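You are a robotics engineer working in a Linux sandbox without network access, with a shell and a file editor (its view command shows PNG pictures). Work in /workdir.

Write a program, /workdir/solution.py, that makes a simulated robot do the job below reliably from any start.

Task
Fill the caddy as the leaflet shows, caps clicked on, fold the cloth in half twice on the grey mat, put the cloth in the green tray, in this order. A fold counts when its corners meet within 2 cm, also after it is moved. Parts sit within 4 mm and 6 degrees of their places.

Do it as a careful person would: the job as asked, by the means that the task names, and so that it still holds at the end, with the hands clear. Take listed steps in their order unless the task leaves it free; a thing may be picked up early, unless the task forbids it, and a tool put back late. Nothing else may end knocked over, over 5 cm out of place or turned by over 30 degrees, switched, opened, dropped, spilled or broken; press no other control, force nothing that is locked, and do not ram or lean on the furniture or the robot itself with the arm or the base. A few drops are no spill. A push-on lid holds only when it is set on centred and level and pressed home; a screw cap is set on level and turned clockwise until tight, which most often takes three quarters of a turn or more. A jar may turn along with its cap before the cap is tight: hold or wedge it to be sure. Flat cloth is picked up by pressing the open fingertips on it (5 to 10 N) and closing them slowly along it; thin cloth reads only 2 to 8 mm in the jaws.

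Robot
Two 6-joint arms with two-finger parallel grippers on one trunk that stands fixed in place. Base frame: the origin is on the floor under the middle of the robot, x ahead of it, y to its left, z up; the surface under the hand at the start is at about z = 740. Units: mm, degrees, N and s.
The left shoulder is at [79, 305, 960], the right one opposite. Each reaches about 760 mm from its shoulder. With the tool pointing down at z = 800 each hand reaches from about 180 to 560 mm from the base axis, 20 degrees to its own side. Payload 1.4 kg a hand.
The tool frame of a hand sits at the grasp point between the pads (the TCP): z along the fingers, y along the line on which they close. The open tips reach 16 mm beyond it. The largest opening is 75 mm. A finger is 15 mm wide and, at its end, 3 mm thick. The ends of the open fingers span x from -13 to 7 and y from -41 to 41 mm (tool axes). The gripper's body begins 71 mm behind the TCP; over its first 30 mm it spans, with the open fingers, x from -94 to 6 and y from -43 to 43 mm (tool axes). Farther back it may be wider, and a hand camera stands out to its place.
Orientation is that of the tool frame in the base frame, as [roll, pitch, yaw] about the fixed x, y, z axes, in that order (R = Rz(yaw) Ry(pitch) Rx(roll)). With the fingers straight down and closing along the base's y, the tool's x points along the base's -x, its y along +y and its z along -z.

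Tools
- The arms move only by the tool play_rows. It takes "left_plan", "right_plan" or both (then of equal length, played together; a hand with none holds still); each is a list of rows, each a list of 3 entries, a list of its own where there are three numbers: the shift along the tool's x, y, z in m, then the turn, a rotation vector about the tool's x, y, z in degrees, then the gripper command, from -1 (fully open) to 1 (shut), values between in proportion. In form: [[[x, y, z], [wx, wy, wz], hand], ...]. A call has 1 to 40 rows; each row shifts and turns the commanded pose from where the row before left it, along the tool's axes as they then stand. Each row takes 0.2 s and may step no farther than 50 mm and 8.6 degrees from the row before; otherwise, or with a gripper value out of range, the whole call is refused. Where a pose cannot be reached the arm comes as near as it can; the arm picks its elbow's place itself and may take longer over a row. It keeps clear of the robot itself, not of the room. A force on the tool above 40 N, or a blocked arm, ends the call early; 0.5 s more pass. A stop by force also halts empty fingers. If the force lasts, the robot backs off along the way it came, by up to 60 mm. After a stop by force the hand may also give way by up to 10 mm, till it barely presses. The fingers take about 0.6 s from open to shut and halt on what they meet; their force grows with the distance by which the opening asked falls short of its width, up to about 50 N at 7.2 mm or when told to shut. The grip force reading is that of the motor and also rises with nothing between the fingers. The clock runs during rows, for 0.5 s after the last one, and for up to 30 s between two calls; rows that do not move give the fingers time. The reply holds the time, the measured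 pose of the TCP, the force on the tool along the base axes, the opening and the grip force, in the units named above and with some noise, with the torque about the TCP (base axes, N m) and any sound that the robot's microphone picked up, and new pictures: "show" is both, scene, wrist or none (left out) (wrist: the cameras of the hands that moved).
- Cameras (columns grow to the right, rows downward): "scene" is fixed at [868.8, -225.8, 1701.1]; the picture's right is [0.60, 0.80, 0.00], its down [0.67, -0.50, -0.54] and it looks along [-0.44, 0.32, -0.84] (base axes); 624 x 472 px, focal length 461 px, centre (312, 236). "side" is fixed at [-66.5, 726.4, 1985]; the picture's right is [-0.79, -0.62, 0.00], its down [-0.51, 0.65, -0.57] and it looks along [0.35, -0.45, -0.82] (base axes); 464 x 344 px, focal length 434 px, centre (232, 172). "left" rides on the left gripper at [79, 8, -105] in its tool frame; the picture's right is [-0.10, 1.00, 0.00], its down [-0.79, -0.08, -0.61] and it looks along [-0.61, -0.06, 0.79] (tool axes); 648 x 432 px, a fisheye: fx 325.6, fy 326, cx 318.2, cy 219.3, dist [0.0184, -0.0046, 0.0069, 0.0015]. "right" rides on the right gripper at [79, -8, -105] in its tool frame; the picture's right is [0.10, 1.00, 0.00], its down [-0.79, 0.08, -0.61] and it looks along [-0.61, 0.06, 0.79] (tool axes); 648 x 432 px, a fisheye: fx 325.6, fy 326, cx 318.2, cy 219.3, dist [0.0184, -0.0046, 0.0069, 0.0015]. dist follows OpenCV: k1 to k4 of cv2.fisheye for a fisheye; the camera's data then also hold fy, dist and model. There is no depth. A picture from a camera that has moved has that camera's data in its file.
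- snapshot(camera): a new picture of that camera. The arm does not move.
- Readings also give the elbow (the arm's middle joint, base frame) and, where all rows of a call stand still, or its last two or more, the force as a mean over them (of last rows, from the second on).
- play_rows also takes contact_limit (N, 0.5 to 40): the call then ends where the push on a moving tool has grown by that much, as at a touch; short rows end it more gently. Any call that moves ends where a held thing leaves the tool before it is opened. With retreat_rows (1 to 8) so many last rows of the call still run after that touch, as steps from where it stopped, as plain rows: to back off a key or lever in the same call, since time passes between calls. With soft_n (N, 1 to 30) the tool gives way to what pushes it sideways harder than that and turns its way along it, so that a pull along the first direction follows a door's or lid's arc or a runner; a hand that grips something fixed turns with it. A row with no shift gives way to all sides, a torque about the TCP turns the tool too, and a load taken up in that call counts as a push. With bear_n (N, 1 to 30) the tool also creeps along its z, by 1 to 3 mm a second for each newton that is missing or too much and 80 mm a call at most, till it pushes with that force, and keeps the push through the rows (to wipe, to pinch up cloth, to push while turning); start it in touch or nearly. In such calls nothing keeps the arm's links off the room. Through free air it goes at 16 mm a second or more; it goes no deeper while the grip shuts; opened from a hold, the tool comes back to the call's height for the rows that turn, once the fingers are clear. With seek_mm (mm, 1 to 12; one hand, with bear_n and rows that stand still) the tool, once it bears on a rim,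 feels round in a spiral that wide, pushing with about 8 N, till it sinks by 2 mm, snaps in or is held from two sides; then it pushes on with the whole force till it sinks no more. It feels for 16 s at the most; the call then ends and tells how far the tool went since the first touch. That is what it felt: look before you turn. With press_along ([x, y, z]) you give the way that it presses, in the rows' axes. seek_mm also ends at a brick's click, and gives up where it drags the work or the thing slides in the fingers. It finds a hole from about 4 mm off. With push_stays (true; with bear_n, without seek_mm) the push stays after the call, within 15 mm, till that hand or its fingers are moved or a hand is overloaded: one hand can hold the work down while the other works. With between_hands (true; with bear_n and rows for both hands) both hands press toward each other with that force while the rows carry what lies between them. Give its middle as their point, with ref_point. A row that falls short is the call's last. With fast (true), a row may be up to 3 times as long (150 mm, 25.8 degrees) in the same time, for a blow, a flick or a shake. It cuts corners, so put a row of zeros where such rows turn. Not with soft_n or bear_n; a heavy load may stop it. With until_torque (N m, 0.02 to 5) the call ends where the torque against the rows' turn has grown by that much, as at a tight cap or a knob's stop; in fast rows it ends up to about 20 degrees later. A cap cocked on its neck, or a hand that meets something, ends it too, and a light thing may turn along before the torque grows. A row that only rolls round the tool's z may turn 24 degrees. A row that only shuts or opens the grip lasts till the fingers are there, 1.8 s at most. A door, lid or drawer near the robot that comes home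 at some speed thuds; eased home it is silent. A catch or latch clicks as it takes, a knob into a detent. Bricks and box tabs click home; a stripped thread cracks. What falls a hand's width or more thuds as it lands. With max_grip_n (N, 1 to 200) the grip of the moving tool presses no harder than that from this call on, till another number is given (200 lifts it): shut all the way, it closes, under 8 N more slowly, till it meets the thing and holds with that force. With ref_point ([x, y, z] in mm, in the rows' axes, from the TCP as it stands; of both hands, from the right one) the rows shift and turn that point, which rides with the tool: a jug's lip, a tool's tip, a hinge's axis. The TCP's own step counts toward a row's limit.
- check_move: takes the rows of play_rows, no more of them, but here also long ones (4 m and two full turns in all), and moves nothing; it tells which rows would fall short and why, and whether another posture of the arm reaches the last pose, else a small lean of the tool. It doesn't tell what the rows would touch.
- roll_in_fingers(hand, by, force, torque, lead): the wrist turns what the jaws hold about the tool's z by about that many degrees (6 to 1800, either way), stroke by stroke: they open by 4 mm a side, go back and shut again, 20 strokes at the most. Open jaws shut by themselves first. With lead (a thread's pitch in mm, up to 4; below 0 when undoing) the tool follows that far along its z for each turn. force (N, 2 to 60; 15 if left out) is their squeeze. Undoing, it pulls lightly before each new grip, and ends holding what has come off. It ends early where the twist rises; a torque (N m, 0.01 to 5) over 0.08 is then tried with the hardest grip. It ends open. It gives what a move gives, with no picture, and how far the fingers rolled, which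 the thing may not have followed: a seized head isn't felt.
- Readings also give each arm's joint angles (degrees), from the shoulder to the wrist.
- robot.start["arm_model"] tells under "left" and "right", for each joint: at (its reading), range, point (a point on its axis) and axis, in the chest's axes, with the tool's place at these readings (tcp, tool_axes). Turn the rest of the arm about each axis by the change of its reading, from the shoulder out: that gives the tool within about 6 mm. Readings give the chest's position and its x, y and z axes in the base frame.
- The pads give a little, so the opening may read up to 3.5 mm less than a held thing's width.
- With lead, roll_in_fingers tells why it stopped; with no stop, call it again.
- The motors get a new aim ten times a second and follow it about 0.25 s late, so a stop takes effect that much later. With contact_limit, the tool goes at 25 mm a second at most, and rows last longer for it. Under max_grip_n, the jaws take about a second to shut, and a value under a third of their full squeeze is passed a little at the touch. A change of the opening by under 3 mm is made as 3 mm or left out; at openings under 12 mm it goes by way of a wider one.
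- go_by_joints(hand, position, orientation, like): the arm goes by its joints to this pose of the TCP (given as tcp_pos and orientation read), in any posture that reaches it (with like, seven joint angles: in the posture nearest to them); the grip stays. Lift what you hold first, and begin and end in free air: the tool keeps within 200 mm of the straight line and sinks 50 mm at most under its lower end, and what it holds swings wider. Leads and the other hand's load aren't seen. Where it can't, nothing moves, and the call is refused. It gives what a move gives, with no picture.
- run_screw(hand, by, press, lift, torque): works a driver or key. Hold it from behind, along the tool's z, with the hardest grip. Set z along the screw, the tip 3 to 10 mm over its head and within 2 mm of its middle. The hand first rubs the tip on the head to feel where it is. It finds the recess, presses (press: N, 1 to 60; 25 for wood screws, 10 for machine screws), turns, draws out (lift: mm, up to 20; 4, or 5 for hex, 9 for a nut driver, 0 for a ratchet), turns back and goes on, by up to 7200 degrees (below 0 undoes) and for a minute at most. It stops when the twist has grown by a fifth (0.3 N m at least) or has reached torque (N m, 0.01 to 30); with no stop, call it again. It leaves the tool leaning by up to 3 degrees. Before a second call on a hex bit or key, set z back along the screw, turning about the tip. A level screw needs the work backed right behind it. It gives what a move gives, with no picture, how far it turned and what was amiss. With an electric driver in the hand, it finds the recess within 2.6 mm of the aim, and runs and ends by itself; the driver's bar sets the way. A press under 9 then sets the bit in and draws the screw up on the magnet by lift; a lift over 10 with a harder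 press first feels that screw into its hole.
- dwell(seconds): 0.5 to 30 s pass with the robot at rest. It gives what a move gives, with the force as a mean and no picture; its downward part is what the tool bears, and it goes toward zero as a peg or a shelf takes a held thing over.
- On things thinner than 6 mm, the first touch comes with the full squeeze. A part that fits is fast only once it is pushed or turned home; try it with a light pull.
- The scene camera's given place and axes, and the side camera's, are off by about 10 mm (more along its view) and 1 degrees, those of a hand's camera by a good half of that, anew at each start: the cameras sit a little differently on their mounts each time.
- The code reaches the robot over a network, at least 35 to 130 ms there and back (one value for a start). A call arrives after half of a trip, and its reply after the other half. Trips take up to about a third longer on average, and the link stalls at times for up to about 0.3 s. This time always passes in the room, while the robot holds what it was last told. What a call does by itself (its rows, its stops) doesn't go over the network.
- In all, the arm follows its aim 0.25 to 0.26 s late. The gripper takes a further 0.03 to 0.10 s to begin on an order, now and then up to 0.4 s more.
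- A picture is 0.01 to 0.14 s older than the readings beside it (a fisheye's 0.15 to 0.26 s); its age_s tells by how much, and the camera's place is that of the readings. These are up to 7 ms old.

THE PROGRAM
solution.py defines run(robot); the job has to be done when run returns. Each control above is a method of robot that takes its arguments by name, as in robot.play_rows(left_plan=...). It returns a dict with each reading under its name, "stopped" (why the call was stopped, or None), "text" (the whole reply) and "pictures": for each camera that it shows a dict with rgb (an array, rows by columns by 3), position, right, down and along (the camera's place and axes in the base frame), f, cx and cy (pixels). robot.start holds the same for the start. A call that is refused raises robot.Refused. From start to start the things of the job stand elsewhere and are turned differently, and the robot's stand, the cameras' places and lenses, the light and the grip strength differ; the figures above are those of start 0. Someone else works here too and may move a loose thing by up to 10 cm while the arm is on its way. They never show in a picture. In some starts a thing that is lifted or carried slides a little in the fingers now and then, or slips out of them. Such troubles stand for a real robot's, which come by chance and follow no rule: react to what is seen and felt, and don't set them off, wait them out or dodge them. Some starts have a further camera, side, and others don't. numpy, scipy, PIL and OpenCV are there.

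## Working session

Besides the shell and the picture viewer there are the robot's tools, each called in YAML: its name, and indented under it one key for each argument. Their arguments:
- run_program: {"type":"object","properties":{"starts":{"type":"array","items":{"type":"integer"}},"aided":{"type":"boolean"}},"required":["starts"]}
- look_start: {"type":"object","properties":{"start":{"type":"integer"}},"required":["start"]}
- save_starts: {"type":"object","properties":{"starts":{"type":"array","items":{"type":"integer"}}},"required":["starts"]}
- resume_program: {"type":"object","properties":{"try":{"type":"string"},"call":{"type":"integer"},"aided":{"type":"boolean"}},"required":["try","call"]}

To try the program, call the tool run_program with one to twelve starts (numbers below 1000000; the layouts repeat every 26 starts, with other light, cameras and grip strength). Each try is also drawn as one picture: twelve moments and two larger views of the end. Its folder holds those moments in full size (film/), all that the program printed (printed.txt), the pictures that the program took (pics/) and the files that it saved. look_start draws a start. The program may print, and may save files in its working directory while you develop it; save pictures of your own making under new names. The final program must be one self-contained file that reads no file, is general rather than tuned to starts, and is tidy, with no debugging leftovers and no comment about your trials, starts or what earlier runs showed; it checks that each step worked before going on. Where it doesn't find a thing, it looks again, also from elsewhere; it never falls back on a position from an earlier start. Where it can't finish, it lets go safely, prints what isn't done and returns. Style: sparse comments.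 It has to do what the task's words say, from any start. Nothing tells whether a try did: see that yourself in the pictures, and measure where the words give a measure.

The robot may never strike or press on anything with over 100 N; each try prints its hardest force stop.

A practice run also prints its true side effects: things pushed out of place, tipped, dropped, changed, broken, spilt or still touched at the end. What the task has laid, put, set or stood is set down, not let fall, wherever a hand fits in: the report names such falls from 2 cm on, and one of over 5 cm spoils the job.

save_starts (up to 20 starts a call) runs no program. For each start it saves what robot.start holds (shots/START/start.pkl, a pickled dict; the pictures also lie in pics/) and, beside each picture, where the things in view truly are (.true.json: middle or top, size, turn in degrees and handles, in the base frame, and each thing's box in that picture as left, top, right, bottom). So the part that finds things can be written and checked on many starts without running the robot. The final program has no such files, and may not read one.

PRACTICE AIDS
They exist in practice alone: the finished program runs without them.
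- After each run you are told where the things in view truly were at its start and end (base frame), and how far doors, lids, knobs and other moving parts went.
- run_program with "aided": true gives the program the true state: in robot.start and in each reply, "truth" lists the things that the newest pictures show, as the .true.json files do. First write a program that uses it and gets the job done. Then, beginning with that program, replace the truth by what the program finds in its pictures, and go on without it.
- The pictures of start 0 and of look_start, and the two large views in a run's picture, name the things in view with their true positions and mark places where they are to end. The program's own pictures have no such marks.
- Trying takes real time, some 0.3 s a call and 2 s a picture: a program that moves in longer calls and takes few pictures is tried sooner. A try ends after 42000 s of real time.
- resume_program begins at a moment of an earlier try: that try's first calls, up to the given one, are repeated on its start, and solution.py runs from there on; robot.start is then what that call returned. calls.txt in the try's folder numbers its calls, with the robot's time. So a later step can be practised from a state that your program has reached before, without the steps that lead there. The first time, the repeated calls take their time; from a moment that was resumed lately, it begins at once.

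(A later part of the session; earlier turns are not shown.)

View /workdir/tmp/a.png

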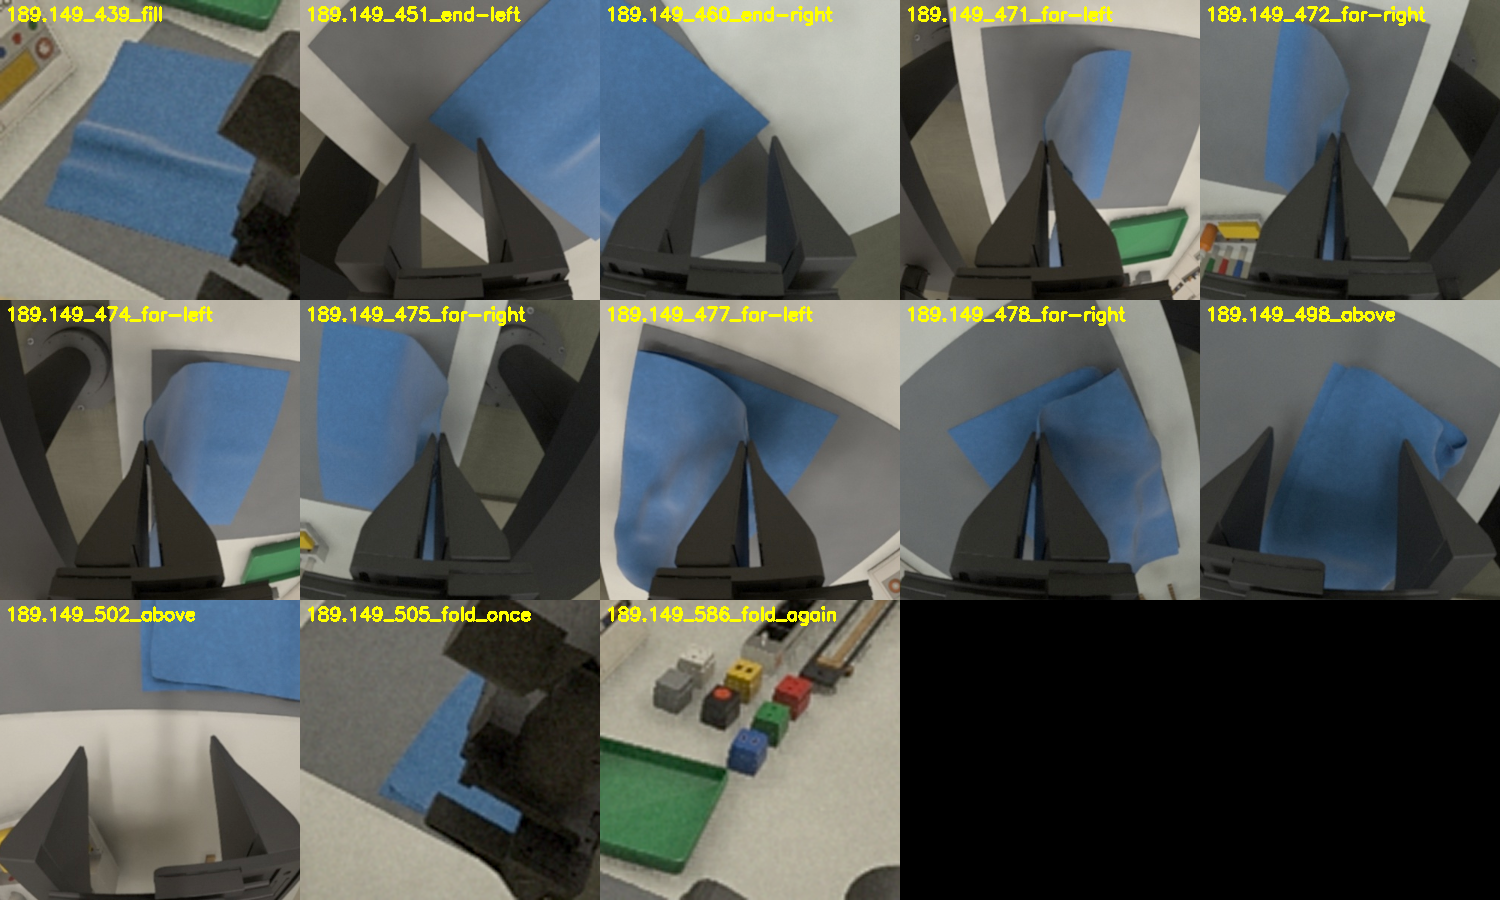

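```bash
cd /workdir && cat > t174.py <<'EOF'
import sys,glob,re,numpy as np
rows=[]
for r in sys.argv[1:]:
  for d in sorted(glob.glob(f'runs/{r}_start*')):
    try: L=[re.sub(r' +',' ',l).strip() for l in open(d+'/out.txt',errors='ignore')]
    except: continue
    s=int(d.split('start')[1].split('_')[0])
    i=[k for k,l in enumerate(L) if l.startswith('FOLD_ONCE')]
    far=[l for l in L if l.startswith('far left')]
    if not i or len(far)!=3: continue
    P=lambda l:[np.array(p.split(','),float) for p in l.split('c3')[1].split('|')[:3]]
    top=int(re.search(r'top (\d+)',L[i[0]])[1]); st=[l for l in L if l.startswith(('STOW','above','freed')) and 'SPREAD' in l]
    end=int(re.search(r'SPREAD (\d+)',st[-1])[1]) if any(l.startswith('freed') for l in L) else -1
    f2=[l for l in L if l.startswith('FOLD_AGAIN') and 'SPREAD' in l]; f2=int(re.search(r'SPREAD (\d+)',f2[0])[1]) if f2 else -1
    at=[np.array(re.findall(r'-?\d+',l),float) for l in L if l.startswith('at [')]
    e=[l for l in L if l.startswith('end left')][0]; E=P(e)
    ins=[l for l in L if l.startswith('insets')][-1]; ins=np.array(re.findall(r'-?\d+',ins),float)
    F=[P(l) for l in far]; yaw=[np.degrees(np.arctan2(a[2]-a[0],a[1]-a[3])) for a in at]
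    rows.append((top,d[5:8],s,s%26,f2,end,E[0][0],np.degrees(np.arctan2(-E[2][1],-E[2][0])),*[f[0][0] for f in F],*yaw,*[(f[1][1]+f[2][1])/2 for f in F],F[1][1][0],F[1][2][0],*ins))
A=np.array([[float(x) for x in r] for r in rows]); bad=A[:,0]>21
np.set_printoptions(linewidth=200,suppress=True,precision=0)
print('top run s L f2 end x0 yaw0 | x1 x2 x3 | yaw123 | shear123 | back0 back1 | insets span')
for r in A[bad]: print(' '.join('%4d'%x for x in r))
print(bad.sum(),len(A)); 
for m in (bad,~bad): print(' '.join('%4d'%round(x) for x in A[m].mean(0))); 
print(' '.join('%4d'%round(x) for x in A[~bad].std(0)))
for m in (bad,~bad): e=A[m&(A[:,5]>0),5]; print(len(e),np.median(e),np.mean(e>=20))
EOF
python3 t174.py '17[0-9]' '18[0-9]'
```

```text
top run s L f2 end x0 yaw0 | x1 x2 x3 | yaw123 | shear123 | back0 back1 | insets span
  31  171 1007   19   13    9  140   14   27  -12  -17   -3   -4   -3   17   15    0 -183 -141   21  -26   28   17  277
  35  181   94   16   17   -1  151   10   56   22   19    0   -4   -4   14   20    6 -189 -156   19  -22   32   13  282
  24  181   98   20   15   -1   87   10   41   19   19    3    1    1  -11  -19   -4 -159 -153   25   28   20  -26  262
  37  183 1012   24   -1   -1  189    7   62   20   17   -3   -4   -4   15   13    1 -188 -154   20  -22   32   19  279
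  40  184 1014    0   14   10   96    5   23  -15  -21   -1   -2   -1   11   10   -1 -181 -147   23  -24   24   24  273
  37  185 1003   15   13   10  108    4   27  -10  -14   -2   -4   -4   16   17    2 -186 -141   21  -24   25   25  275
  28  185 1005   17   15   15  156   10   22   -7  -14   -1   -4   -3   18   24    4 -189 -144   25  -25   32   16  279
  37  185 1017    3   14   13  114   12   21   -8  -12   -1   -5   -5   16   15    4 -186 -137   23  -24   26   25  272
  32  186 1012   24   12   13  189    7   56   19   13   -2   -5   -4   15   15    3 -183 -140   21  -23   32   20  278
  29  186 1020    6   43   31  112    7    9  -21  -21    7    9    9  -30  -41  -22 -128 -161   23   28   26  -28  264
  39  189  149   19   14   23  140   14   28  -10  -17   -2   -4   -3   14   16   -1 -186 -147   21  -24   24   18  275
11 104
  34  183  766   15   15   11  135   10   34    0   -4   -1   -3   -2    9    8   -1 -178 -147   22  -14   27   11  274
  14  183  797   14   14   17  135    8   33   -5   -8   -1   -2   -2    9    7    1 -185 -153   21  -21   26   21  274
   2    5  384    7    7   37   29    4   20   17   17    4    4    4   12   16    8    9   13    2   11    3   11    4
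8 13.0 0.25
79 13.0 0.189873417721519
```

```bash
cd /workdir && cat > t175.py <<'EOF'
import sys,glob,re,numpy as np
rows=[]
uv=lambda p:[(p[0]-p[1])*.707,(p[0]+p[1])*.707]+list(p[2:])
for r in sys.argv[1:]:
  for d in sorted(glob.glob(f'runs/{r}_start*')):
    try: L=[re.sub(r' +',' ',l).strip() for l in open(d+'/out.txt',errors='ignore')]
    except: continue
    s=int(d.split('start')[1].split('_')[0])
    i=[k for k,l in enumerate(L) if l.startswith('stack') and 'SPREAD' in l and 'err' in l]; j=[k for k,l in enumerate(L) if l.startswith('freed') and 'SPREAD' in l]
    if not i or not j: continue
    P=lambda l:[np.array(p.split(','),float) for p in l.split('|')[1:4]]
    S=lambda l:int(re.search(r'SPREAD (\d+)',l)[1])
    st=L[i[-1]]; g=[l for l in L[i[-1]:] if l.startswith('gripped')]; dn=[l for l in L[i[-1]:] if l.startswith('down')]
    if not g or not dn: continue
    err=uv(np.array(st.split('err ')[1].split()[0].split(','),float))
    end=[l for l in L if 'SPREAD' in l][-1]
    rows.append((int(d[5:8]),s,len(i),*err,*sum((uv(p) for p in P(st)),[]),S(st),float(g[0].split()[-1])*10,float(dn[0].split()[-1])*10,S(dn[0]),S(L[j[0]]),S(end)))
A=np.array(rows); print(len(A))
print(' run    s    n  eu  ev | c0 | c1 | c3 | S0 open1 open2 down freed end')
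for r in A[(A[:,-3]>45)]: print(' '.join('%4d'%round(x) for x in r))
B=A[(A[:,2]==1)&(A[:,14]<22)]
for lo,hi in((-9,-2),(-2,-.5),(-.5,1),(1,2),(2,3),(3,9)):
    m=(B[:,3]>=lo)&(B[:,3]<hi); print(lo,hi,m.sum(),'S0 %.1f'%np.median(B[m,14]),'end',np.median(B[m,-1]),'bad %.2f lost %.2f'%(np.mean(B[m,-1]>=20),np.mean(B[m,-1]>45)))
np.save('tmp/nips.npy',A)
EOF
python3 t175.py '16[0-9]' '17[0-9]' '18[0-9]'
```

```text
127
 run    s    n  eu  ev | c0 | c1 | c3 | S0 open1 open2 down freed end
 163   55    1   -5    2   12   -2    0   -2    9    3   -7    3    6   21   26   24  110  108  109
 166   84    1    2    2  -11    0    5   -4   -7    7   -7    4    7   12   18   18   55   54   54
 185 1015    1    3    1   12   13    1   -6    8    2   -3    8   22   26   51   29  225  233  249
 189  144    1    3    1   11   -3    0   -1   10    0   -4    3   10   19   34   32  270  267  270
-9 -2 4 S0 16.0 end 18.0 bad 0.50 lost 0.25
-2 -0.5 10 S0 12.5 end 12.5 bad 0.10 lost 0.00
-0.5 1 24 S0 11.0 end 10.0 bad 0.00 lost 0.00
1 2 29 S0 12.0 end 10.0 bad 0.24 lost 0.03
2 3 28 S0 13.0 end 15.5 bad 0.21 lost 0.00
3 9 15 S0 15.0 end 16.0 bad 0.27 lost 0.07
```

```bash
cd /workdir && cat > t176.py <<'EOF'
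import numpy as np
A=np.load('tmp/nips.npy'); B=A[(A[:,2]==1)]
for a,b in((0,12),(12,17),(17,23),(23,40)):
  for lo,hi in((-9,1),(1,9)):
    m=(B[:,3]>=lo)&(B[:,3]<hi)&(B[:,14]>=a)&(B[:,14]<b); print('S0',a,b,'eu',lo,hi,m.sum(),sorted(B[m,-1].astype(int).tolist()))
print(' run    s    n  eu  ev |  c0          | c1           | c3         | S0 open1 open2 down freed end')
for r in B[(B[:,-1]>=19)&(B[:,14]<23)]: print(' '.join('%4d'%round(x) for x in r))
EOF
python3 t176.py
```

```text
S0 0 12 eu -9 1 17 [6, 7, 7, 8, 8, 9, 9, 9, 10, 11, 11, 11, 12, 12, 14, 16, 17]
S0 0 12 eu 1 9 23 [6, 7, 8, 9, 9, 10, 10, 10, 10, 11, 11, 11, 12, 12, 13, 13, 13, 14, 16, 16, 16, 16, 16]
S0 12 17 eu -9 1 18 [6, 7, 8, 8, 9, 9, 9, 10, 10, 10, 11, 13, 14, 15, 15, 18, 21, 23]
S0 12 17 eu 1 9 34 [5, 7, 8, 8, 8, 9, 10, 10, 10, 10, 11, 11, 12, 13, 13, 14, 14, 14, 15, 15, 16, 18, 19, 20, 20, 20, 20, 21, 23, 23, 28, 31, 38, 54]
S0 17 23 eu -9 1 3 [15, 16, 109]
S0 17 23 eu 1 9 16 [8, 13, 15, 15, 16, 18, 18, 19, 19, 22, 23, 23, 24, 25, 27, 270]
S0 23 40 eu -9 1 3 [16, 16, 21]
S0 23 40 eu 1 9 8 [13, 17, 21, 27, 30, 33, 34, 249]
 run    s    n  eu  ev |  c0          | c1           | c3         | S0 open1 open2 down freed end
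 163   55    1   -5    2   12   -2    0   -2    9    3   -7    3    6   21   26   24  110  108  109
 163   57    1    4    0    5   -8    0   -6    8    4   -3    3    9   20   33   29   24   24   23
 163   61    1    6    0    0   -3    5    5   -9    6   -6    1    7   15   25   25   33   32   38
 163   67    1    5    0   -1   -1    6    1   -6    6   -2    8    9   14   21   19    4   18   19
 164 1025    1    1    6   -6    0    2  -13  -13    2   -6    1    3   19   21   20   21   24   24
 164   51    1    2    1    8   -5    0   -4    2    2   -3    0    9   15   31   31   19   22   20
 164   69    1    1    0   -4   -5    4   -7   10    6   -7    4   12   15   25   22   25   20   20
 165   27    1    2   -1    1   -5    3    4   14    0   -9    5    8   20   25   21   23   34   27
 165   48    1    2    1    4   -9   10    0   -4    7   -2   -5   10   14   23   22   23   18   20
 166   84    1    2    2  -11    0    5   -4   -7    7   -7    4    7   12   18   18   55   54   54
 166   85    1    2    1   -1    2    4   -4   -4    4   -5    6   15   17   27   27   34   28   25
 171 1008    1    3    1    6   -4    4   -4    6    2   -5   -1    9   14   22   22   16   19   20
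 171 1010    1    2    1    8  -11    4    2   -4    4   -3   -4    6   15   31   31   14   17   31
 178 1011    1    2    2    5    4    4    0   -1    3   -5    2   16   17   29   27    6   20   19
 178 1017    1    3    0    6    3    6    5   -6    6   -4    3    9   13   29   27   23   17   28
 182  128    1    3    2   -1    6   15    4   -2    2   -4    4   19   20   21   21   18   19   19
 182  129    1    2    1    6  -13    3   -1    1    7  -11    0   10   22   31   23   24   23   22
 185 1001    1    2    1   -2    8    5    1   -6    9   -6    4   10   14   22   22   44   38   23
 185 1023    1   -3    0    6    1    0   -6   10    2   -2    5    9   15   32   22   18   20   21
 187 1046    1    3    1    4   -2    1   -7    8    2    0    4    7   15   31   31   21   23   23
 187 1060    1    3    2   10   -1    0   -1   10    1   -7    1    8   19   30   30   24   23   23
 187 1072    1    2    1    7   -1    2   -3    1    2   -5    4    8   14   29   29   35   21   21
 189  144    1    3    1   11   -3    0   -1   10    0   -4    3   10   19   34   32  270  267  270
 189  149    1   -1    0   -8    2    3    1   -6   10  -10    3    8   14   20   20   26   27   23
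```

```bash
cd /workdir && python3 t162.py '17[1-9]' '18[0-9]' > tmp/t.txt; cat > t177.py <<'EOF'
import re,numpy as np
R=[]
for l in open('tmp/t.txt'):
    if not l.startswith('V'): continue
    h=l.split('F1')[0]; n=re.findall(r'-?\d+',l.split('F1')[1].replace('dc1','').replace('F2',''))
    m=re.search(r'(\d+)\.(\d+) +L(\d+) +([lr])(\d) t(\d+)',h)
    R.append([int(m[1]),int(m[2]),int(m[3]),m[4]=='l',int(m[5]),int(m[6])]+list(map(int,n)))
names='run s L left n tilt f0x f0y f1x f1y rx ry rz dx dy u0u u0v u0z u1u u1v u1z u3u u3v u3z c0u c0v c0z c1u c1v c1z c3u c3v c3z S Sxy E Exy'.split()
A=np.array(R,float); D=dict(zip(names,A.T)); m=(D['n']==1)&(D['S']<35)
print(m.sum(),len(A))
for k in names[5:]: print(k,'%.1f/%.1f'%(np.median(D[k][m]),D[k][m].std()),end='; ')
def reg(y,xs,m):
    X=np.c_[np.ones(m.sum()),np.array([D[x][m] for x in xs]).T]; b,*_=np.linalg.lstsq(X,D[y][m],rcond=None); r=D[y][m]-X@b; se=np.sqrt(np.diag(np.linalg.inv(X.T@X)))*r.std()
    print('\n',y,m.sum(),' '.join('%s %.2f(%.2f)'%t for t in zip(['1']+xs,b,se)),'res %.1f'%r.std(),end='')
reg('c0u',['u0u','u3u','c3u'],m); reg('c0u',['u0u','u3u','c3u'],m&(D['u0u']>-12))
reg('c0u',['f0x','f0y','tilt','dy','left'],m); reg('u0u',['f0x','f0y','tilt','dy','left'],m); reg('u3u',['f0x','f0y','tilt','dy','left'],m); reg('dy',['f0x','f0y','f1y','left'],m); reg('dx',['f0x','f0y','f1x','dy','left'],m)
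reg('c0v',['f0x','f0y','tilt','dy','left'],m); reg('c1v',['f1x','f1y','dy'],m); reg('c1u',['f1x','f1y','dy'],m)
print(); print(np.sort(D['dy'][m]).astype(int).tolist()); print(np.sort(D['c0u'][m]).astype(int).tolist())
e=m&(D['E']!=D['S'])
for lo,hi in((-30,-6),(-6,-3),(-3,0),(0,3),(3,6),(6,30)): k=e&(D['c0u']>=lo)&(D['c0u']<hi); print(lo,hi,sorted(D['E'][k].astype(int).tolist()))
EOF
python3 t177.py
```

```text
Traceback (most recent call last):
  File "/workdir/t162.py", line 6, in <module>
    s=int(d.split('start')[1].split('_')[0]); L=[re.sub(r' +',' ',l).strip() for l in open(d+'/out.txt',errors='ignore')]
                                                                                      ~~~~^^^^^^^^^^^^^^^^^^^^^^^^^^^^^^
FileNotFoundError: [Errno 2] No such file or directory: 'runs/179_start111/out.txt'
Traceback (most recent call last):
  File "/workdir/t177.py", line 9, in <module>
    A=np.array(R,float); D=dict(zip(names,A.T)); m=(D['n']==1)&(D['S']<35)
                                                    ~^^^^^
KeyError: 'n'
```

```bash
cd /workdir && python3 t162.py '17[1-8]' '18[0-79]' > tmp/t.txt; python3 t177.py
```

```text
Traceback (most recent call last):
  File "/workdir/t177.py", line 7, in <module>
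    R.append([int(m[1]),int(m[2]),int(m[3]),m[4]=='l',int(m[5]),int(m[6])]+list(map(int,n)))
                  ~^^^
TypeError: 'NoneType' object is not subscriptable
```

```bash
cd /workdir && sed -i 's/^    R.append/    if m: R.append/' t177.py; python3 t177.py
```

```text
Traceback (most recent call last):
  File "/workdir/t177.py", line 9, in <module>
    A=np.array(R,float); D=dict(zip(names,A.T)); m=(D['n']==1)&(D['S']<35)
                                                    ~^^^^^
KeyError: 'n'
```

```bash
cd /workdir && head -3 tmp/t.txt; sed -i 's/(\\d+)\\.(\\d+) +L/(\\d+)\\S*\\.(\\d+) +L/' t177.py; python3 t177.py
```

```text
FAILED runs/183_start1012
V 17[1-8].1018 L4  l1 t15 F1  -7, -8| -8,  2 r  0, -1,  2 dc1   4,  2 up -17, -1, 4| -6,  0,11|-24, -3,10 F2  -4,  2, 6|  0,  0, 5| -3,  3,11 12/ 4 E  9/ 3
V 17[1-8].1003 L15 l1 t24 F1  -7, -7|-10,  4 r -1,  0, -2 dc1   2,  2 up -16, -1, 5| -8, -2, 8|-26, -1,10 F2  -1,  1, 5| -2, -2, 4| -1,  3, 9 10/ 5 E 13/ 4
90 103
tilt 18.0/7.6; f0x -7.0/2.9; f0y -8.0/2.1; f1x -10.0/2.6; f1y 2.0/2.7; rx 0.0/2.6; ry -1.0/2.7; rz 1.0/4.8; dx 3.0/3.2; dy 1.0/3.7; u0u -6.5/7.3; u0v 0.0/5.2; u0z 4.0/4.0; u1u -6.0/3.0; u1v -2.0/5.2; u1z 6.0/3.0; u3u -23.0/6.1; u3v -1.0/3.3; u3z 9.0/3.5; c0u 0.0/4.2; c0v 1.0/5.1; c0z 4.5/3.0; c1u -3.0/3.3; c1v -3.0/5.5; c1z 4.0/2.3; c3u -3.0/2.8; c3v 3.0/3.0; c3z 9.0/3.2; S 13.0/4.5; Sxy 11.0/4.8; E 13.0/27.5; Exy 9.0/27.9; 
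 c0u 90 1 1.58(1.14) u0u 0.50(0.05) u3u -0.18(0.06) c3u 0.32(0.10) res 2.6
 c0u 59 1 0.71(1.18) u0u 0.81(0.10) u3u -0.25(0.06) c3u 0.17(0.11) res 2.6
 c0u 90 1 1.91(1.97) f0x -0.08(0.14) f0y 0.45(0.20) tilt 0.23(0.09) dy 0.22(0.11) left -3.39(1.58) res 3.8
 u0u 90 1 -8.84(3.46) f0x -0.53(0.25) f0y 0.79(0.36) tilt 0.40(0.15) dy 0.23(0.20) left -5.29(2.78) res 6.7
 u3u 90 1 -23.17(3.00) f0x -0.62(0.21) f0y 0.27(0.31) tilt 0.07(0.13) dy 0.13(0.17) left -3.49(2.40) res 5.8
 dy 90 1 6.78(2.06) f0x 0.02(0.13) f0y 0.61(0.21) f1y -0.16(0.16) left 0.33(0.91) res 3.5
 dx 90 1 4.39(1.49) f0x -0.24(0.10) f0y 0.32(0.14) f1x 0.04(0.11) dy 0.41(0.08) left -0.02(0.67) res 2.6
 c0v 90 1 -0.26(2.33) f0x 0.30(0.17) f0y -0.50(0.24) tilt -0.19(0.10) dy -0.41(0.13) left 3.78(1.87) res 4.5
 c1v 90 1 1.42(1.08) f1x 0.69(0.10) f1y 0.72(0.10) dy 1.05(0.07) res 2.4
 c1u 90 1 3.92(1.20) f1x 0.54(0.11) f1y -0.22(0.11) dy -0.36(0.08) res 2.7
[-7, -6, -4, -4, -3, -2, -2, -2, -1, -1, -1, -1, -1, -1, -1, -1, -1, -1, -1, -1, -1, -1, -1, 0, 0, 0, 0, 0, 0, 0, 0, 0, 0, 0, 0, 0, 0, 1, 1, 1, 1, 1, 1, 1, 1, 1, 1, 1, 1, 1, 1, 2, 2, 2, 2, 2, 2, 2, 2, 2, 2, 2, 2, 2, 3, 3, 3, 3, 3, 3, 3, 4, 4, 5, 5, 5, 5, 6, 6, 6, 7, 8, 8, 8, 9, 9, 10, 11, 13, 13]
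[-8, -7, -6, -6, -6, -6, -5, -5, -5, -5, -4, -4, -4, -4, -4, -4, -3, -3, -3, -3, -2, -2, -2, -2, -2, -2, -1, -1, -1, -1, -1, -1, -1, -1, -1, -1, -1, -1, -1, -1, 0, 0, 0, 0, 0, 0, 0, 0, 0, 1, 1, 1, 1, 1, 1, 1, 1, 1, 1, 2, 3, 3, 3, 3, 4, 4, 4, 4, 4, 4, 4, 4, 4, 4, 4, 5, 5, 6, 6, 6, 6, 6, 6, 6, 7, 8, 10, 10, 10, 11]
-30 -6 [10, 23]
-6 -3 [7, 8, 8, 9, 9, 10, 10, 12, 12, 13, 14, 17]
-3 0 [3, 6, 7, 8, 9, 9, 10, 10, 11, 13, 13, 13, 13, 14, 14, 16, 16, 18, 19, 23]
0 3 [4, 5, 7, 8, 8, 8, 9, 10, 10, 11, 11, 11, 12, 12, 12, 16, 18, 28]
3 6 [8, 13, 13, 14, 14, 15, 15, 15, 16, 16, 16, 18, 19, 21, 23]
6 30 [11, 13, 16, 19, 20, 21, 21, 23, 28, 31, 31, 270]
```

```bash
cd /workdir && cat src/i_plan.py; cat dev/cgo.py; python3 - <<'EOF'
import re,collections
T=collections.defaultdict(list)
for l in open('/workdir/tmp/t.txt'):
    m=re.search(r'L(\d+) +([lr])\d t(\d+).* E +(\d+)/',l)
    if m: T[int(m[1])].append((m[2]+m[3],int(m[4])))
for k in sorted(T): print(k,T[k][-1][0],[e for _,e in T[k]],end='; ')
EOF
```

```text
PAD = np.array([.75, 0, 9])
HOPELESS = 100.
SPINS = Pose(np.zeros(3), rot(2, np.arange(0, 360, 10)))
HALF_TURNS = Pose(np.zeros(3), rot(2, np.array([0, 180])))
CORNERS = np.array([[-5.5, 0, 16, 0], [7, 0, 16, 0], [-62, 0, -38, 0], [-88, 0, -49, 0], [79, 0, -105, 18]])


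def stack(poses):
    return Pose([pose.p for pose in poses], [pose.R for pose in poses])


class Holds:
    """Poses of a thing in the tool's frame, with the width between the jaws and how poor each hold is."""

    def __init__(self, pose, width, cost):
        self.pose, self.width, self.cost = pose, np.array(width, float), np.array(cost, float)

    def __getitem__(self, index):
        return Holds(self.pose[index], self.width[index], self.cost[index])

    def across(self):
        return np.abs(self.pose.R[..., 1, 2]) < .5


def holds_on(shape, stations, ends=(), rolls=(0,), swings=range(0, 360, 6)):
    """Holds across a thing at stations (x, y, z, width, cost), and by its two ends."""
    rows = [(*station, depth, roll, swing) for station in stations for depth in (7, 10, 13) for roll in rolls for swing in swings]
    rows += [(*station, depth, 90, swing) for station in ends for depth in (9, 13) for swing in (0, 3, 7)]
    rows = np.array(rows, float)
    width, cost, depth, roll, swing = rows[:, 3:].T
    R = rot(1, swing) @ rot(0, roll)
    pose = Pose(PAD + np.outer(depth - PAD[2], UP) - (R @ rows[:, :3, None])[..., 0], R)
    body = hand_balls('left', OPEN)
    free = gap(shape.solids, carry_balls(pose.inv(), body[body[:, 3] > 0])) > 8
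    return Holds(pose, width, cost + np.interp(depth, [7, 10, 13], [0, 1, 5]))[free]


HOLDS = {MARKER: holds_on(MARKER, [(0, 0, 46, 18, 1), (0, 0, 60, 18, 0), (0, 0, 96, 17.3, 2), (0, 0, 105, 14, 4)]),
         CAP: holds_on(CAP, [(0, 0, 11, 20, 2), (0, 0, 20, 20, 0), (0, 0, 29, 20, .5)], [(0, 0, 20, 39.5, 1)]),
         BOTTLE: holds_on(BOTTLE, [(0, 0, 48, 36.5, 0), (0, 0, 66, 36.5, 0), (0, 0, 95, 22, 9)], swings=range(180, 360, 6)),
         ERASER: holds_on(ERASER, [(x, 0, 22, 44.5, abs(x) / 20) for x in (-45, -30, -15, 0, 15, 30, 45)]),
         CADDY: holds_on(CADDY, [(x, 30, 36, 40, abs(x) / 20) for x in (-44, 0, 44)], rolls=(0, 180))}
RESTS = {MARKER: [lying(-64, 0, 9, 0)], CAP: [lying(-20, 0, 10, 0)] * 2 + [Pose()], BOTTLE: [Pose()] * 2 + [lying(-58, 0, 19, 0)],
         ERASER: [Pose()]}
SKEWS = {CAP: [(yaw, 0) for yaw in (-15, 15, -28, 28)], MARKER: [(-12, 0), (12, 0)], BOTTLE: [], CADDY: [(0, -10), (0, 10), (0, -18), (0, 18)],
         ERASER: [(yaw, lean) for yaw in (0, -15, 15) for lean in (0, -10, 10, -18, 18)][1:]}


class Seat:
    """Where a thing belongs: poses relative to a base, how poor each is, and how deep the thing is sunk."""

    def __init__(self, base, places, depth, costs=0.):
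        self.base, self.places, self.depth, self.costs = base, stack(places), depth, costs

    def frame(self):
        return self.base.pose if self.base else Pose()

    def poses(self):
        return self.frame() * self.places

    def mouth(self):
        return self.poses().p[0, 2] + self.depth


class Stance:
    """Where a hand takes or leaves a thing, and the way by which the empty hand comes or goes."""

    def __init__(self, arm, holds, opening, tool, way):
        self.arm, self.hold, self.width, self.opening, self.tool, self.way = arm, holds.pose, float(holds.width), opening, tool, way


class Options:
    """The costs of an arm having a thing at each of some poses, for each of some holds.

    A skew (yaw, lean) sets the jaws at a slant; they straighten the thing as they close."""

    def __init__(self, arm, shape, poses, holds, solids, spare, lift, skew=(0, 0)):
        self.arm, self.holds, self.skew = arm, holds, np.hypot(*skew)
        self.spare = spare + self.skew / 2
        twins = {ERASER: HALF_TURNS, CADDY: HALF_TURNS[:1]}.get(shape, SPINS)
        pads = (poses[:, None] * twins[None] * (holds.pose.inv() * Pose(PAD))[:, None, None])[...]
        slant = rot(2, skew[0]) @ turn(skew[1] * poses.R[:, :, 0])
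        self.tools = Pose(pads.p - .2 * abs(skew[1]) * UP, slant[:, None] @ pads.R) * Pose(-PAD)
        low = carry_balls(self.tools, CORNERS)
        index = np.nonzero((self.tools.R[..., 2, 2] < .1) & ((low[..., 2] - low[..., 3]).min(-1) > TABLE - 2))
        cost, tools = np.full(self.tools.R.shape[:3], np.inf), self.tools[index]
        balls = carry_balls(poses, shape.balls)
        above = (balls[..., 2] + balls[..., 3]).max(-1)[index[1]] - tools.p[:, 2]
        rise = UP - tools.R[..., 1] * tools.R[:, 2:, 1]
        ways = np.where(above[:, None] < 25, (above[:, None] + 42) * unit(rise), (50 + 35 * tools.R[:, 2:, 2] ** 2) * -tools.R[..., 2])
        reach = np.min([arm.slack(arm.joints(tools.shifted(shift))) for shift in (0, lift * UP, ways)], 0)
        clear = np.where(reach > 1.5, 14., -1)
        for shift in (0 * ways, ways / 2, 0 * ways + lift * UP, ways, ways / 4, 0 * ways + lift / 2 * UP):
            for width in np.unique(holds.width):
                left = np.nonzero((clear > 1.5) & (holds.width[index[0]] == width))[0]
                for part in np.array_split(left, len(left) // 1500 + 1):
                    balls = arm.balls(np.nan_to_num(arm.joints(tools[part].shifted(shift[part]))), width + self.spare)
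                    balls[..., 3] += 4 * (balls[..., 3] > 0)
                    clear[part] = np.minimum(clear[part], gap(solids, balls, 14.))
        if self.skew:
            room = lambda poses: gap(solids[2:], carry_balls(poses, shape.balls), 1.)
            clear[room(tools * holds.pose[index[0]]) < 2 * min(room(poses).min(), -1)] = -1
        cost[index] = np.where(clear > 1.5, 30 / np.maximum(clear, 1) + 40 / (np.clip(reach, 0, 25) + 2), np.inf)
        self.ways = np.zeros(cost.shape + (3,))
        self.ways[index] = ways
        self.cost, self.spin = cost.min(2) + self.skew / 2, cost.argmin(2)

    def stance(self, hold, pose):
        index = hold, pose, self.spin[hold, pose]
        return Stance(self.arm, self.holds[hold], self.holds.width[hold] + self.spare, self.tools[index], self.ways[index])


class Planner(Survey):
    """Chooses how to take hold of things and where to put them down."""

    def surroundings(self, arm, skip):
        """What a hand must keep off at close quarters; the fingertips may graze the table."""
        return [box(-2000, 2000, -2000, 2000, 0, TABLE - 4), box(-MAT_HALF, MAT_HALF, -MAT_HALF, MAT_HALF, -50, -4).at(self.mat)
                ] + self.obstacles(arm, skip)[1:]

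    def options(self, arm, thing, poses, holds, spare=13, lift=35, skew=(0, 0)):
        return Options(arm, thing.shape, poses, holds, self.surroundings(arm, [thing]), spare, lift, skew)

    def takes(self, thing):
        """Ways to take a thing where it is; slanted ones only where square ones are poor."""
        holds, poses, spare = HOLDS[thing.shape], stack([thing.pose]), 7 if thing.base else 13
        found = [self.options(arm, thing, poses, holds, spare) for arm in self.arms]
        if min((options.cost[:, 0] + holds.cost).min() for options in found) > 15:
            found += [self.options(arm, thing, poses, holds, spare, skew=skew) for arm in self.arms for skew in SKEWS[thing.shape]]
        return [options for options in found if np.isfinite(options.cost).any()]

    def leaves(self, arm, thing, seat, holds):
        options = self.options(arm, thing, seat.poses(), holds, 5, max(seat.depth + 10, 30))
        options.cost = np.where(holds.across()[:, None] | (seat.base is None), options.cost + seat.costs, np.inf)
        return options

    def clearings(self, thing, seat):
        """Places on the bare table to put a thing down, with the cost of bringing it to its seat from there."""
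        draw = lambda low, high: self.chance.uniform(low, high, 1500)
        rests = RESTS[thing.shape]
        kinds = np.arange(1500) % len(rests)
        poses = self.mat * Pose(np.c_[draw(-190, 120), draw(MAT_HALF + 25, 490), draw(-2, -2)], rot(2, draw(0, 360))) * stack(rests)[kinds]
        balls = carry_balls(poses, thing.shape.balls)
        edge = carry_balls(self.mat.inv() * poses, thing.shape.balls)
        room = gap(self.fixtures[1:] + self.scenery([thing]), balls, 40.)
        room[((edge[..., 1] - edge[..., 3]).min(1) < MAT_HALF + 8) | (edge[..., 0].min(1) < -200)] = 0
        best = np.concatenate([np.argsort(-room * (kinds == k), kind='stable')[:36 // len(rests)] for k in range(len(rests))])
        poses, onward, holds = poses[best], np.full(36, np.inf), HOLDS[thing.shape]
        for arm in self.arms:
            cost = self.leaves(arm, thing, seat, holds).cost.min(1) + holds.cost + 6 * (arm is self.right)
            few = self.some(cost)
            onward = np.r_[[onward], self.options(arm, thing, poses, holds[few]).cost + cost[few, None]].min(0)
        toppled = (thing.shape is BOTTLE) * (1 - poses.R[:, 2, 2])
        return Seat(None, list(poses), 0, np.where(room[best] > 10, onward + 50 * toppled, np.inf))

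    def some(self, cost, count=50):
        return np.argsort(cost + self.chance.uniform(0, 5, len(cost)))[:min(np.isfinite(cost).sum(), count)]

    def choose(self, thing, takes, seat):
        """The cost and stance of the best take from which the thing can go straight to the seat."""
        best, holds = (np.inf, None), HOLDS[thing.shape]
        jams = thing.shape is ERASER and seat.base is not None
        for arm in self.arms:
            mine = [options for options in takes if options.arm is arm]
            if mine:
                first = np.array([options.cost[:, 0] + jams * options.skew for options in mine]) + holds.cost + 6 * (arm is self.right)
                first += self.chance.uniform(0, 8 * thing.failures, first.shape)
                few = self.some(first.min(0), 50 if len(seat.places.p) > 30 else 400)
                cost = first.min(0)[few] + self.leaves(arm, thing, seat, holds[few]).cost.min(1)
                if cost.min() < best[0]:
                    hold = few[cost.argmin()]
                    best = cost.min(), mine[first[:, hold].argmin()].stance(hold, 0)
        return best

    def plan(self, thing, seat):
        """How to take a thing, and where to bring it: to its seat, or to where it can be taken better."""
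        takes = self.takes(thing)
        cost, stance = self.choose(thing, takes, seat)
        if cost > 32 - 6 * thing.failures and takes and thing.shape in RESTS:
            clearing = self.clearings(thing, seat)
            detour = self.choose(thing, takes, clearing)
            if detour[0] < cost:
                (cost, stance), seat = detour, clearing
        self.plan_cost = cost  # dev
        if stance is None:
            raise Stuck(f'no hand can bring the {thing.name} to its place')
        return stance, seat

    def seat(self, thing):
        if thing.shape is MARKER:
            return Seat(self.caddy, [Pose(HOLES[thing.colour] - HOLE_DEPTH * UP)], HOLE_DEPTH)
        if thing.shape is CAP:
            return Seat(self.markers[INKS.index(thing.colour)], [Pose(CAP_SEAT * UP)], MARKER_LENGTH - CAP_SEAT)
        if thing.shape is BOTTLE:
            return Seat(self.caddy, [Pose(RING)], DECK - FLOOR)
        leans, heights = np.array([(lean, height) for lean in (0, 6, 11, 16, 22) for height in (0, 4, 8)]).T
        return Seat(self.caddy, [Pose(POCKET + (height + 22 * np.sin(np.radians(lean))) * UP, rot(0, lean))
                                 for lean, height in zip(leans, heights)], DECK - FLOOR, leans / 6 + heights / 4)
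def run(robot):
    robot = Rec(robot); t0 = time.time(); S = os.getcwd().split('start')[-1].split('_')[0]; f = '/workdir/tmp/cal/%s.pkl' % S
    try:
        pick_variant(); THICK.update(K('thick', {})); PRESS.update(K('press', {}))
        if robot.start['clock'] > 1: b = restore(Folder, robot); b.__dict__.setdefault('snaps', 0)
        elif os.path.exists(f):
            b = Folder.__new__(Folder); b.__dict__.update(undump(f, robot)); b.__dict__.setdefault('snaps', 0)
            for a in b.arms: a.lead[:] = 0; a.grip = -1.; a.read(robot.start); a.order = a.q.copy()
            b.park(b.right); b.park(b.left)
        else: b = Folder(robot); b.calibrate(); dump(b.__dict__, f)
        if not b.things:
            b.furnish()
            if b.bottle.pose.p[1] < b.mat.p[1] + 275 or S == "5": b.find(b.caddy); b.place(b.bottle); b.park(b.left); b.park(b.right); log('CLEARED')
        b.fixtures[0] = box(-2000, 2000, -2000, 2000, 0, TABLE + 22); stage = getattr(b, 'stage', 0)
        for k, name in enumerate(K('steps', ['fold_once', 'fold_again', 'stow'])):
            if k < stage: continue
            getattr(b, name)(); b.park(b.left); b.park(b.right); b.shot(name); b.tell(name.upper()); b.stage = k + 1; checkpoint(b, name.replace('_', '-'))
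    except Stuck as e: log('STUCK', e, *[f.name for f in traceback.extract_tb(e.__traceback__)][2:])
    except Exception: print(traceback.format_exc()[-300:]); log(traceback.format_exc())
    print('calls', robot.n, 'real %.0f' % (time.time() - t0))
0 l12 [6, 16, 10]; 1 r9 [10, 249, 16, 15]; 2 l21 [8, 16]; 3 l20 [13, 28, 8]; 4 l13 [9, 11]; 5 r6 [14, 9, 11, 17]; 6 l15 [9, 19, 31, 9, 21, 10, 23]; 7 l21 [7, 14]; 8 l12 [13, 10]; 9 l24 [21, 12, 8]; 10 l24 [11]; 11 l18 [12, 18, 12]; 12 l15 [14, 5, 8, 10]; 13 l15 [4, 8, 9, 23, 8]; 14 l27 [9, 270, 11]; 15 l24 [13, 3, 11, 10, 8]; 16 r6 [6, 13, 28, 16, 15]; 17 l24 [7, 16, 8, 13, 15, 20, 18]; 18 l31 [19, 14, 10, 16]; 19 l15 [12, 10, 9, 23, 9]; 20 l21 [11, 20, 14, 21, 11, 12, 13, 16, 23, 31]; 21 l24 [8, 18, 39, 14]; 22 r6 [31, 13, 11]; 23 r6 [19, 16, 15, 15]; 24 r6 [19, 15, 13]; 25 l30 [7, 22, 27, 8, 11]; 
```

```bash
cd /workdir && cat > tmp/e.py <<'EOF'
from ed import *
sub('src/j_hands.py', """    def withdraw(self, arm, way):""", """    def roomy(self, arm, stance):
        \"\"\"A generous opening for leaving a thing, as far as its neighbours allow.\"\"\"
        q, solids = arm.joints(arm.tool().shifted(np.outer([0, .25, .5, .75, 1], stance.way))), self.surroundings(arm, [])
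        openings = stance.opening + np.arange(1, 14, 3)
        room = np.array([gap(solids, arm.balls(np.nan_to_num(q), opening), 5.).min() for opening in openings])
        return openings[room >= room[0]].max()

    def withdraw(self, arm, way):""")
sub('src/j_hands.py', """                self.let_go(arm, stance.opening + 1)
                if base.base:""", """                self.let_go(arm, self.roomy(arm, stance) if thing.clicked else stance.opening + 1)
                log('   opened to', arm.opening)  # dev
                if base.base:""")
sub('src/m_cloth.py', "np.clip(np.mean(tips), -4, 1.5)", "np.clip(np.mean(tips), -4, 0)")
EOF
PYTHONPATH=. python3 tmp/e.py; grep -n "def gap" -A12 src/b_shapes.py; ls tmp/cal | tr '\n' ' '
```

```text
74:def gap(solids, balls, cap=30.):
75-    """Least distance, up to cap, from balls (..., n, 4: centre and radius) to solids."""
76-    points = balls.reshape(-1, 4)
77-    least, (x, y, z, radius) = np.full(len(points), cap), np.ascontiguousarray(points.T)
78-    for solid in solids:
79-        reach, near = np.abs(solid.pose.R) @ solid.half + solid.pad + cap, np.arange(len(points))
80-        for axis, values in ((2, z), (0, x), (1, y)):
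81-            near = near[np.abs(values[near] - solid.pose.p[axis]) < reach[axis] + radius[near]]
82-        least[near] = np.minimum(least[near], solid.distance(points[near, :3]) - solid.pad - radius[near])
83-    return least.reshape(balls.shape[:-1]).min(-1)
84-
85-
86-def along(corners, step, closed=True):
1000.pkl 1001.pkl 1003.pkl 1004.pkl 1005.pkl 1006.pkl 1009.pkl 1010.pkl 1011.pkl 1012.pkl 1013.pkl 1014.pkl 1015.pkl 1016.pkl 1017.pkl 1018.pkl 1020.pkl 1021.pkl 1022.pkl 1023.pkl 1024.pkl 1025.pkl 1046.pkl 1060.pkl 1072.pkl 1086.pkl 1098.pkl 
```

```bash
cd /workdir && cat > tmp/e.py <<'EOF'
from ed import *
sub('src/j_hands.py', "def roomy(self, arm, stance):", "def roomy(self, arm, stance, base):")
sub('src/j_hands.py', "stance.way))), self.surroundings(arm, [])", "stance.way))), self.surroundings(arm, [base])")
sub('src/j_hands.py', "self.roomy(arm, stance) if", "self.roomy(arm, stance, base) if")
EOF
PYTHONPATH=. python3 tmp/e.py; ./var.sh none "[dict(n='H',hu=[6,12,26])]" dbg cdbg cgo && python3 -c "import solution"
```

```text
(no output)
```

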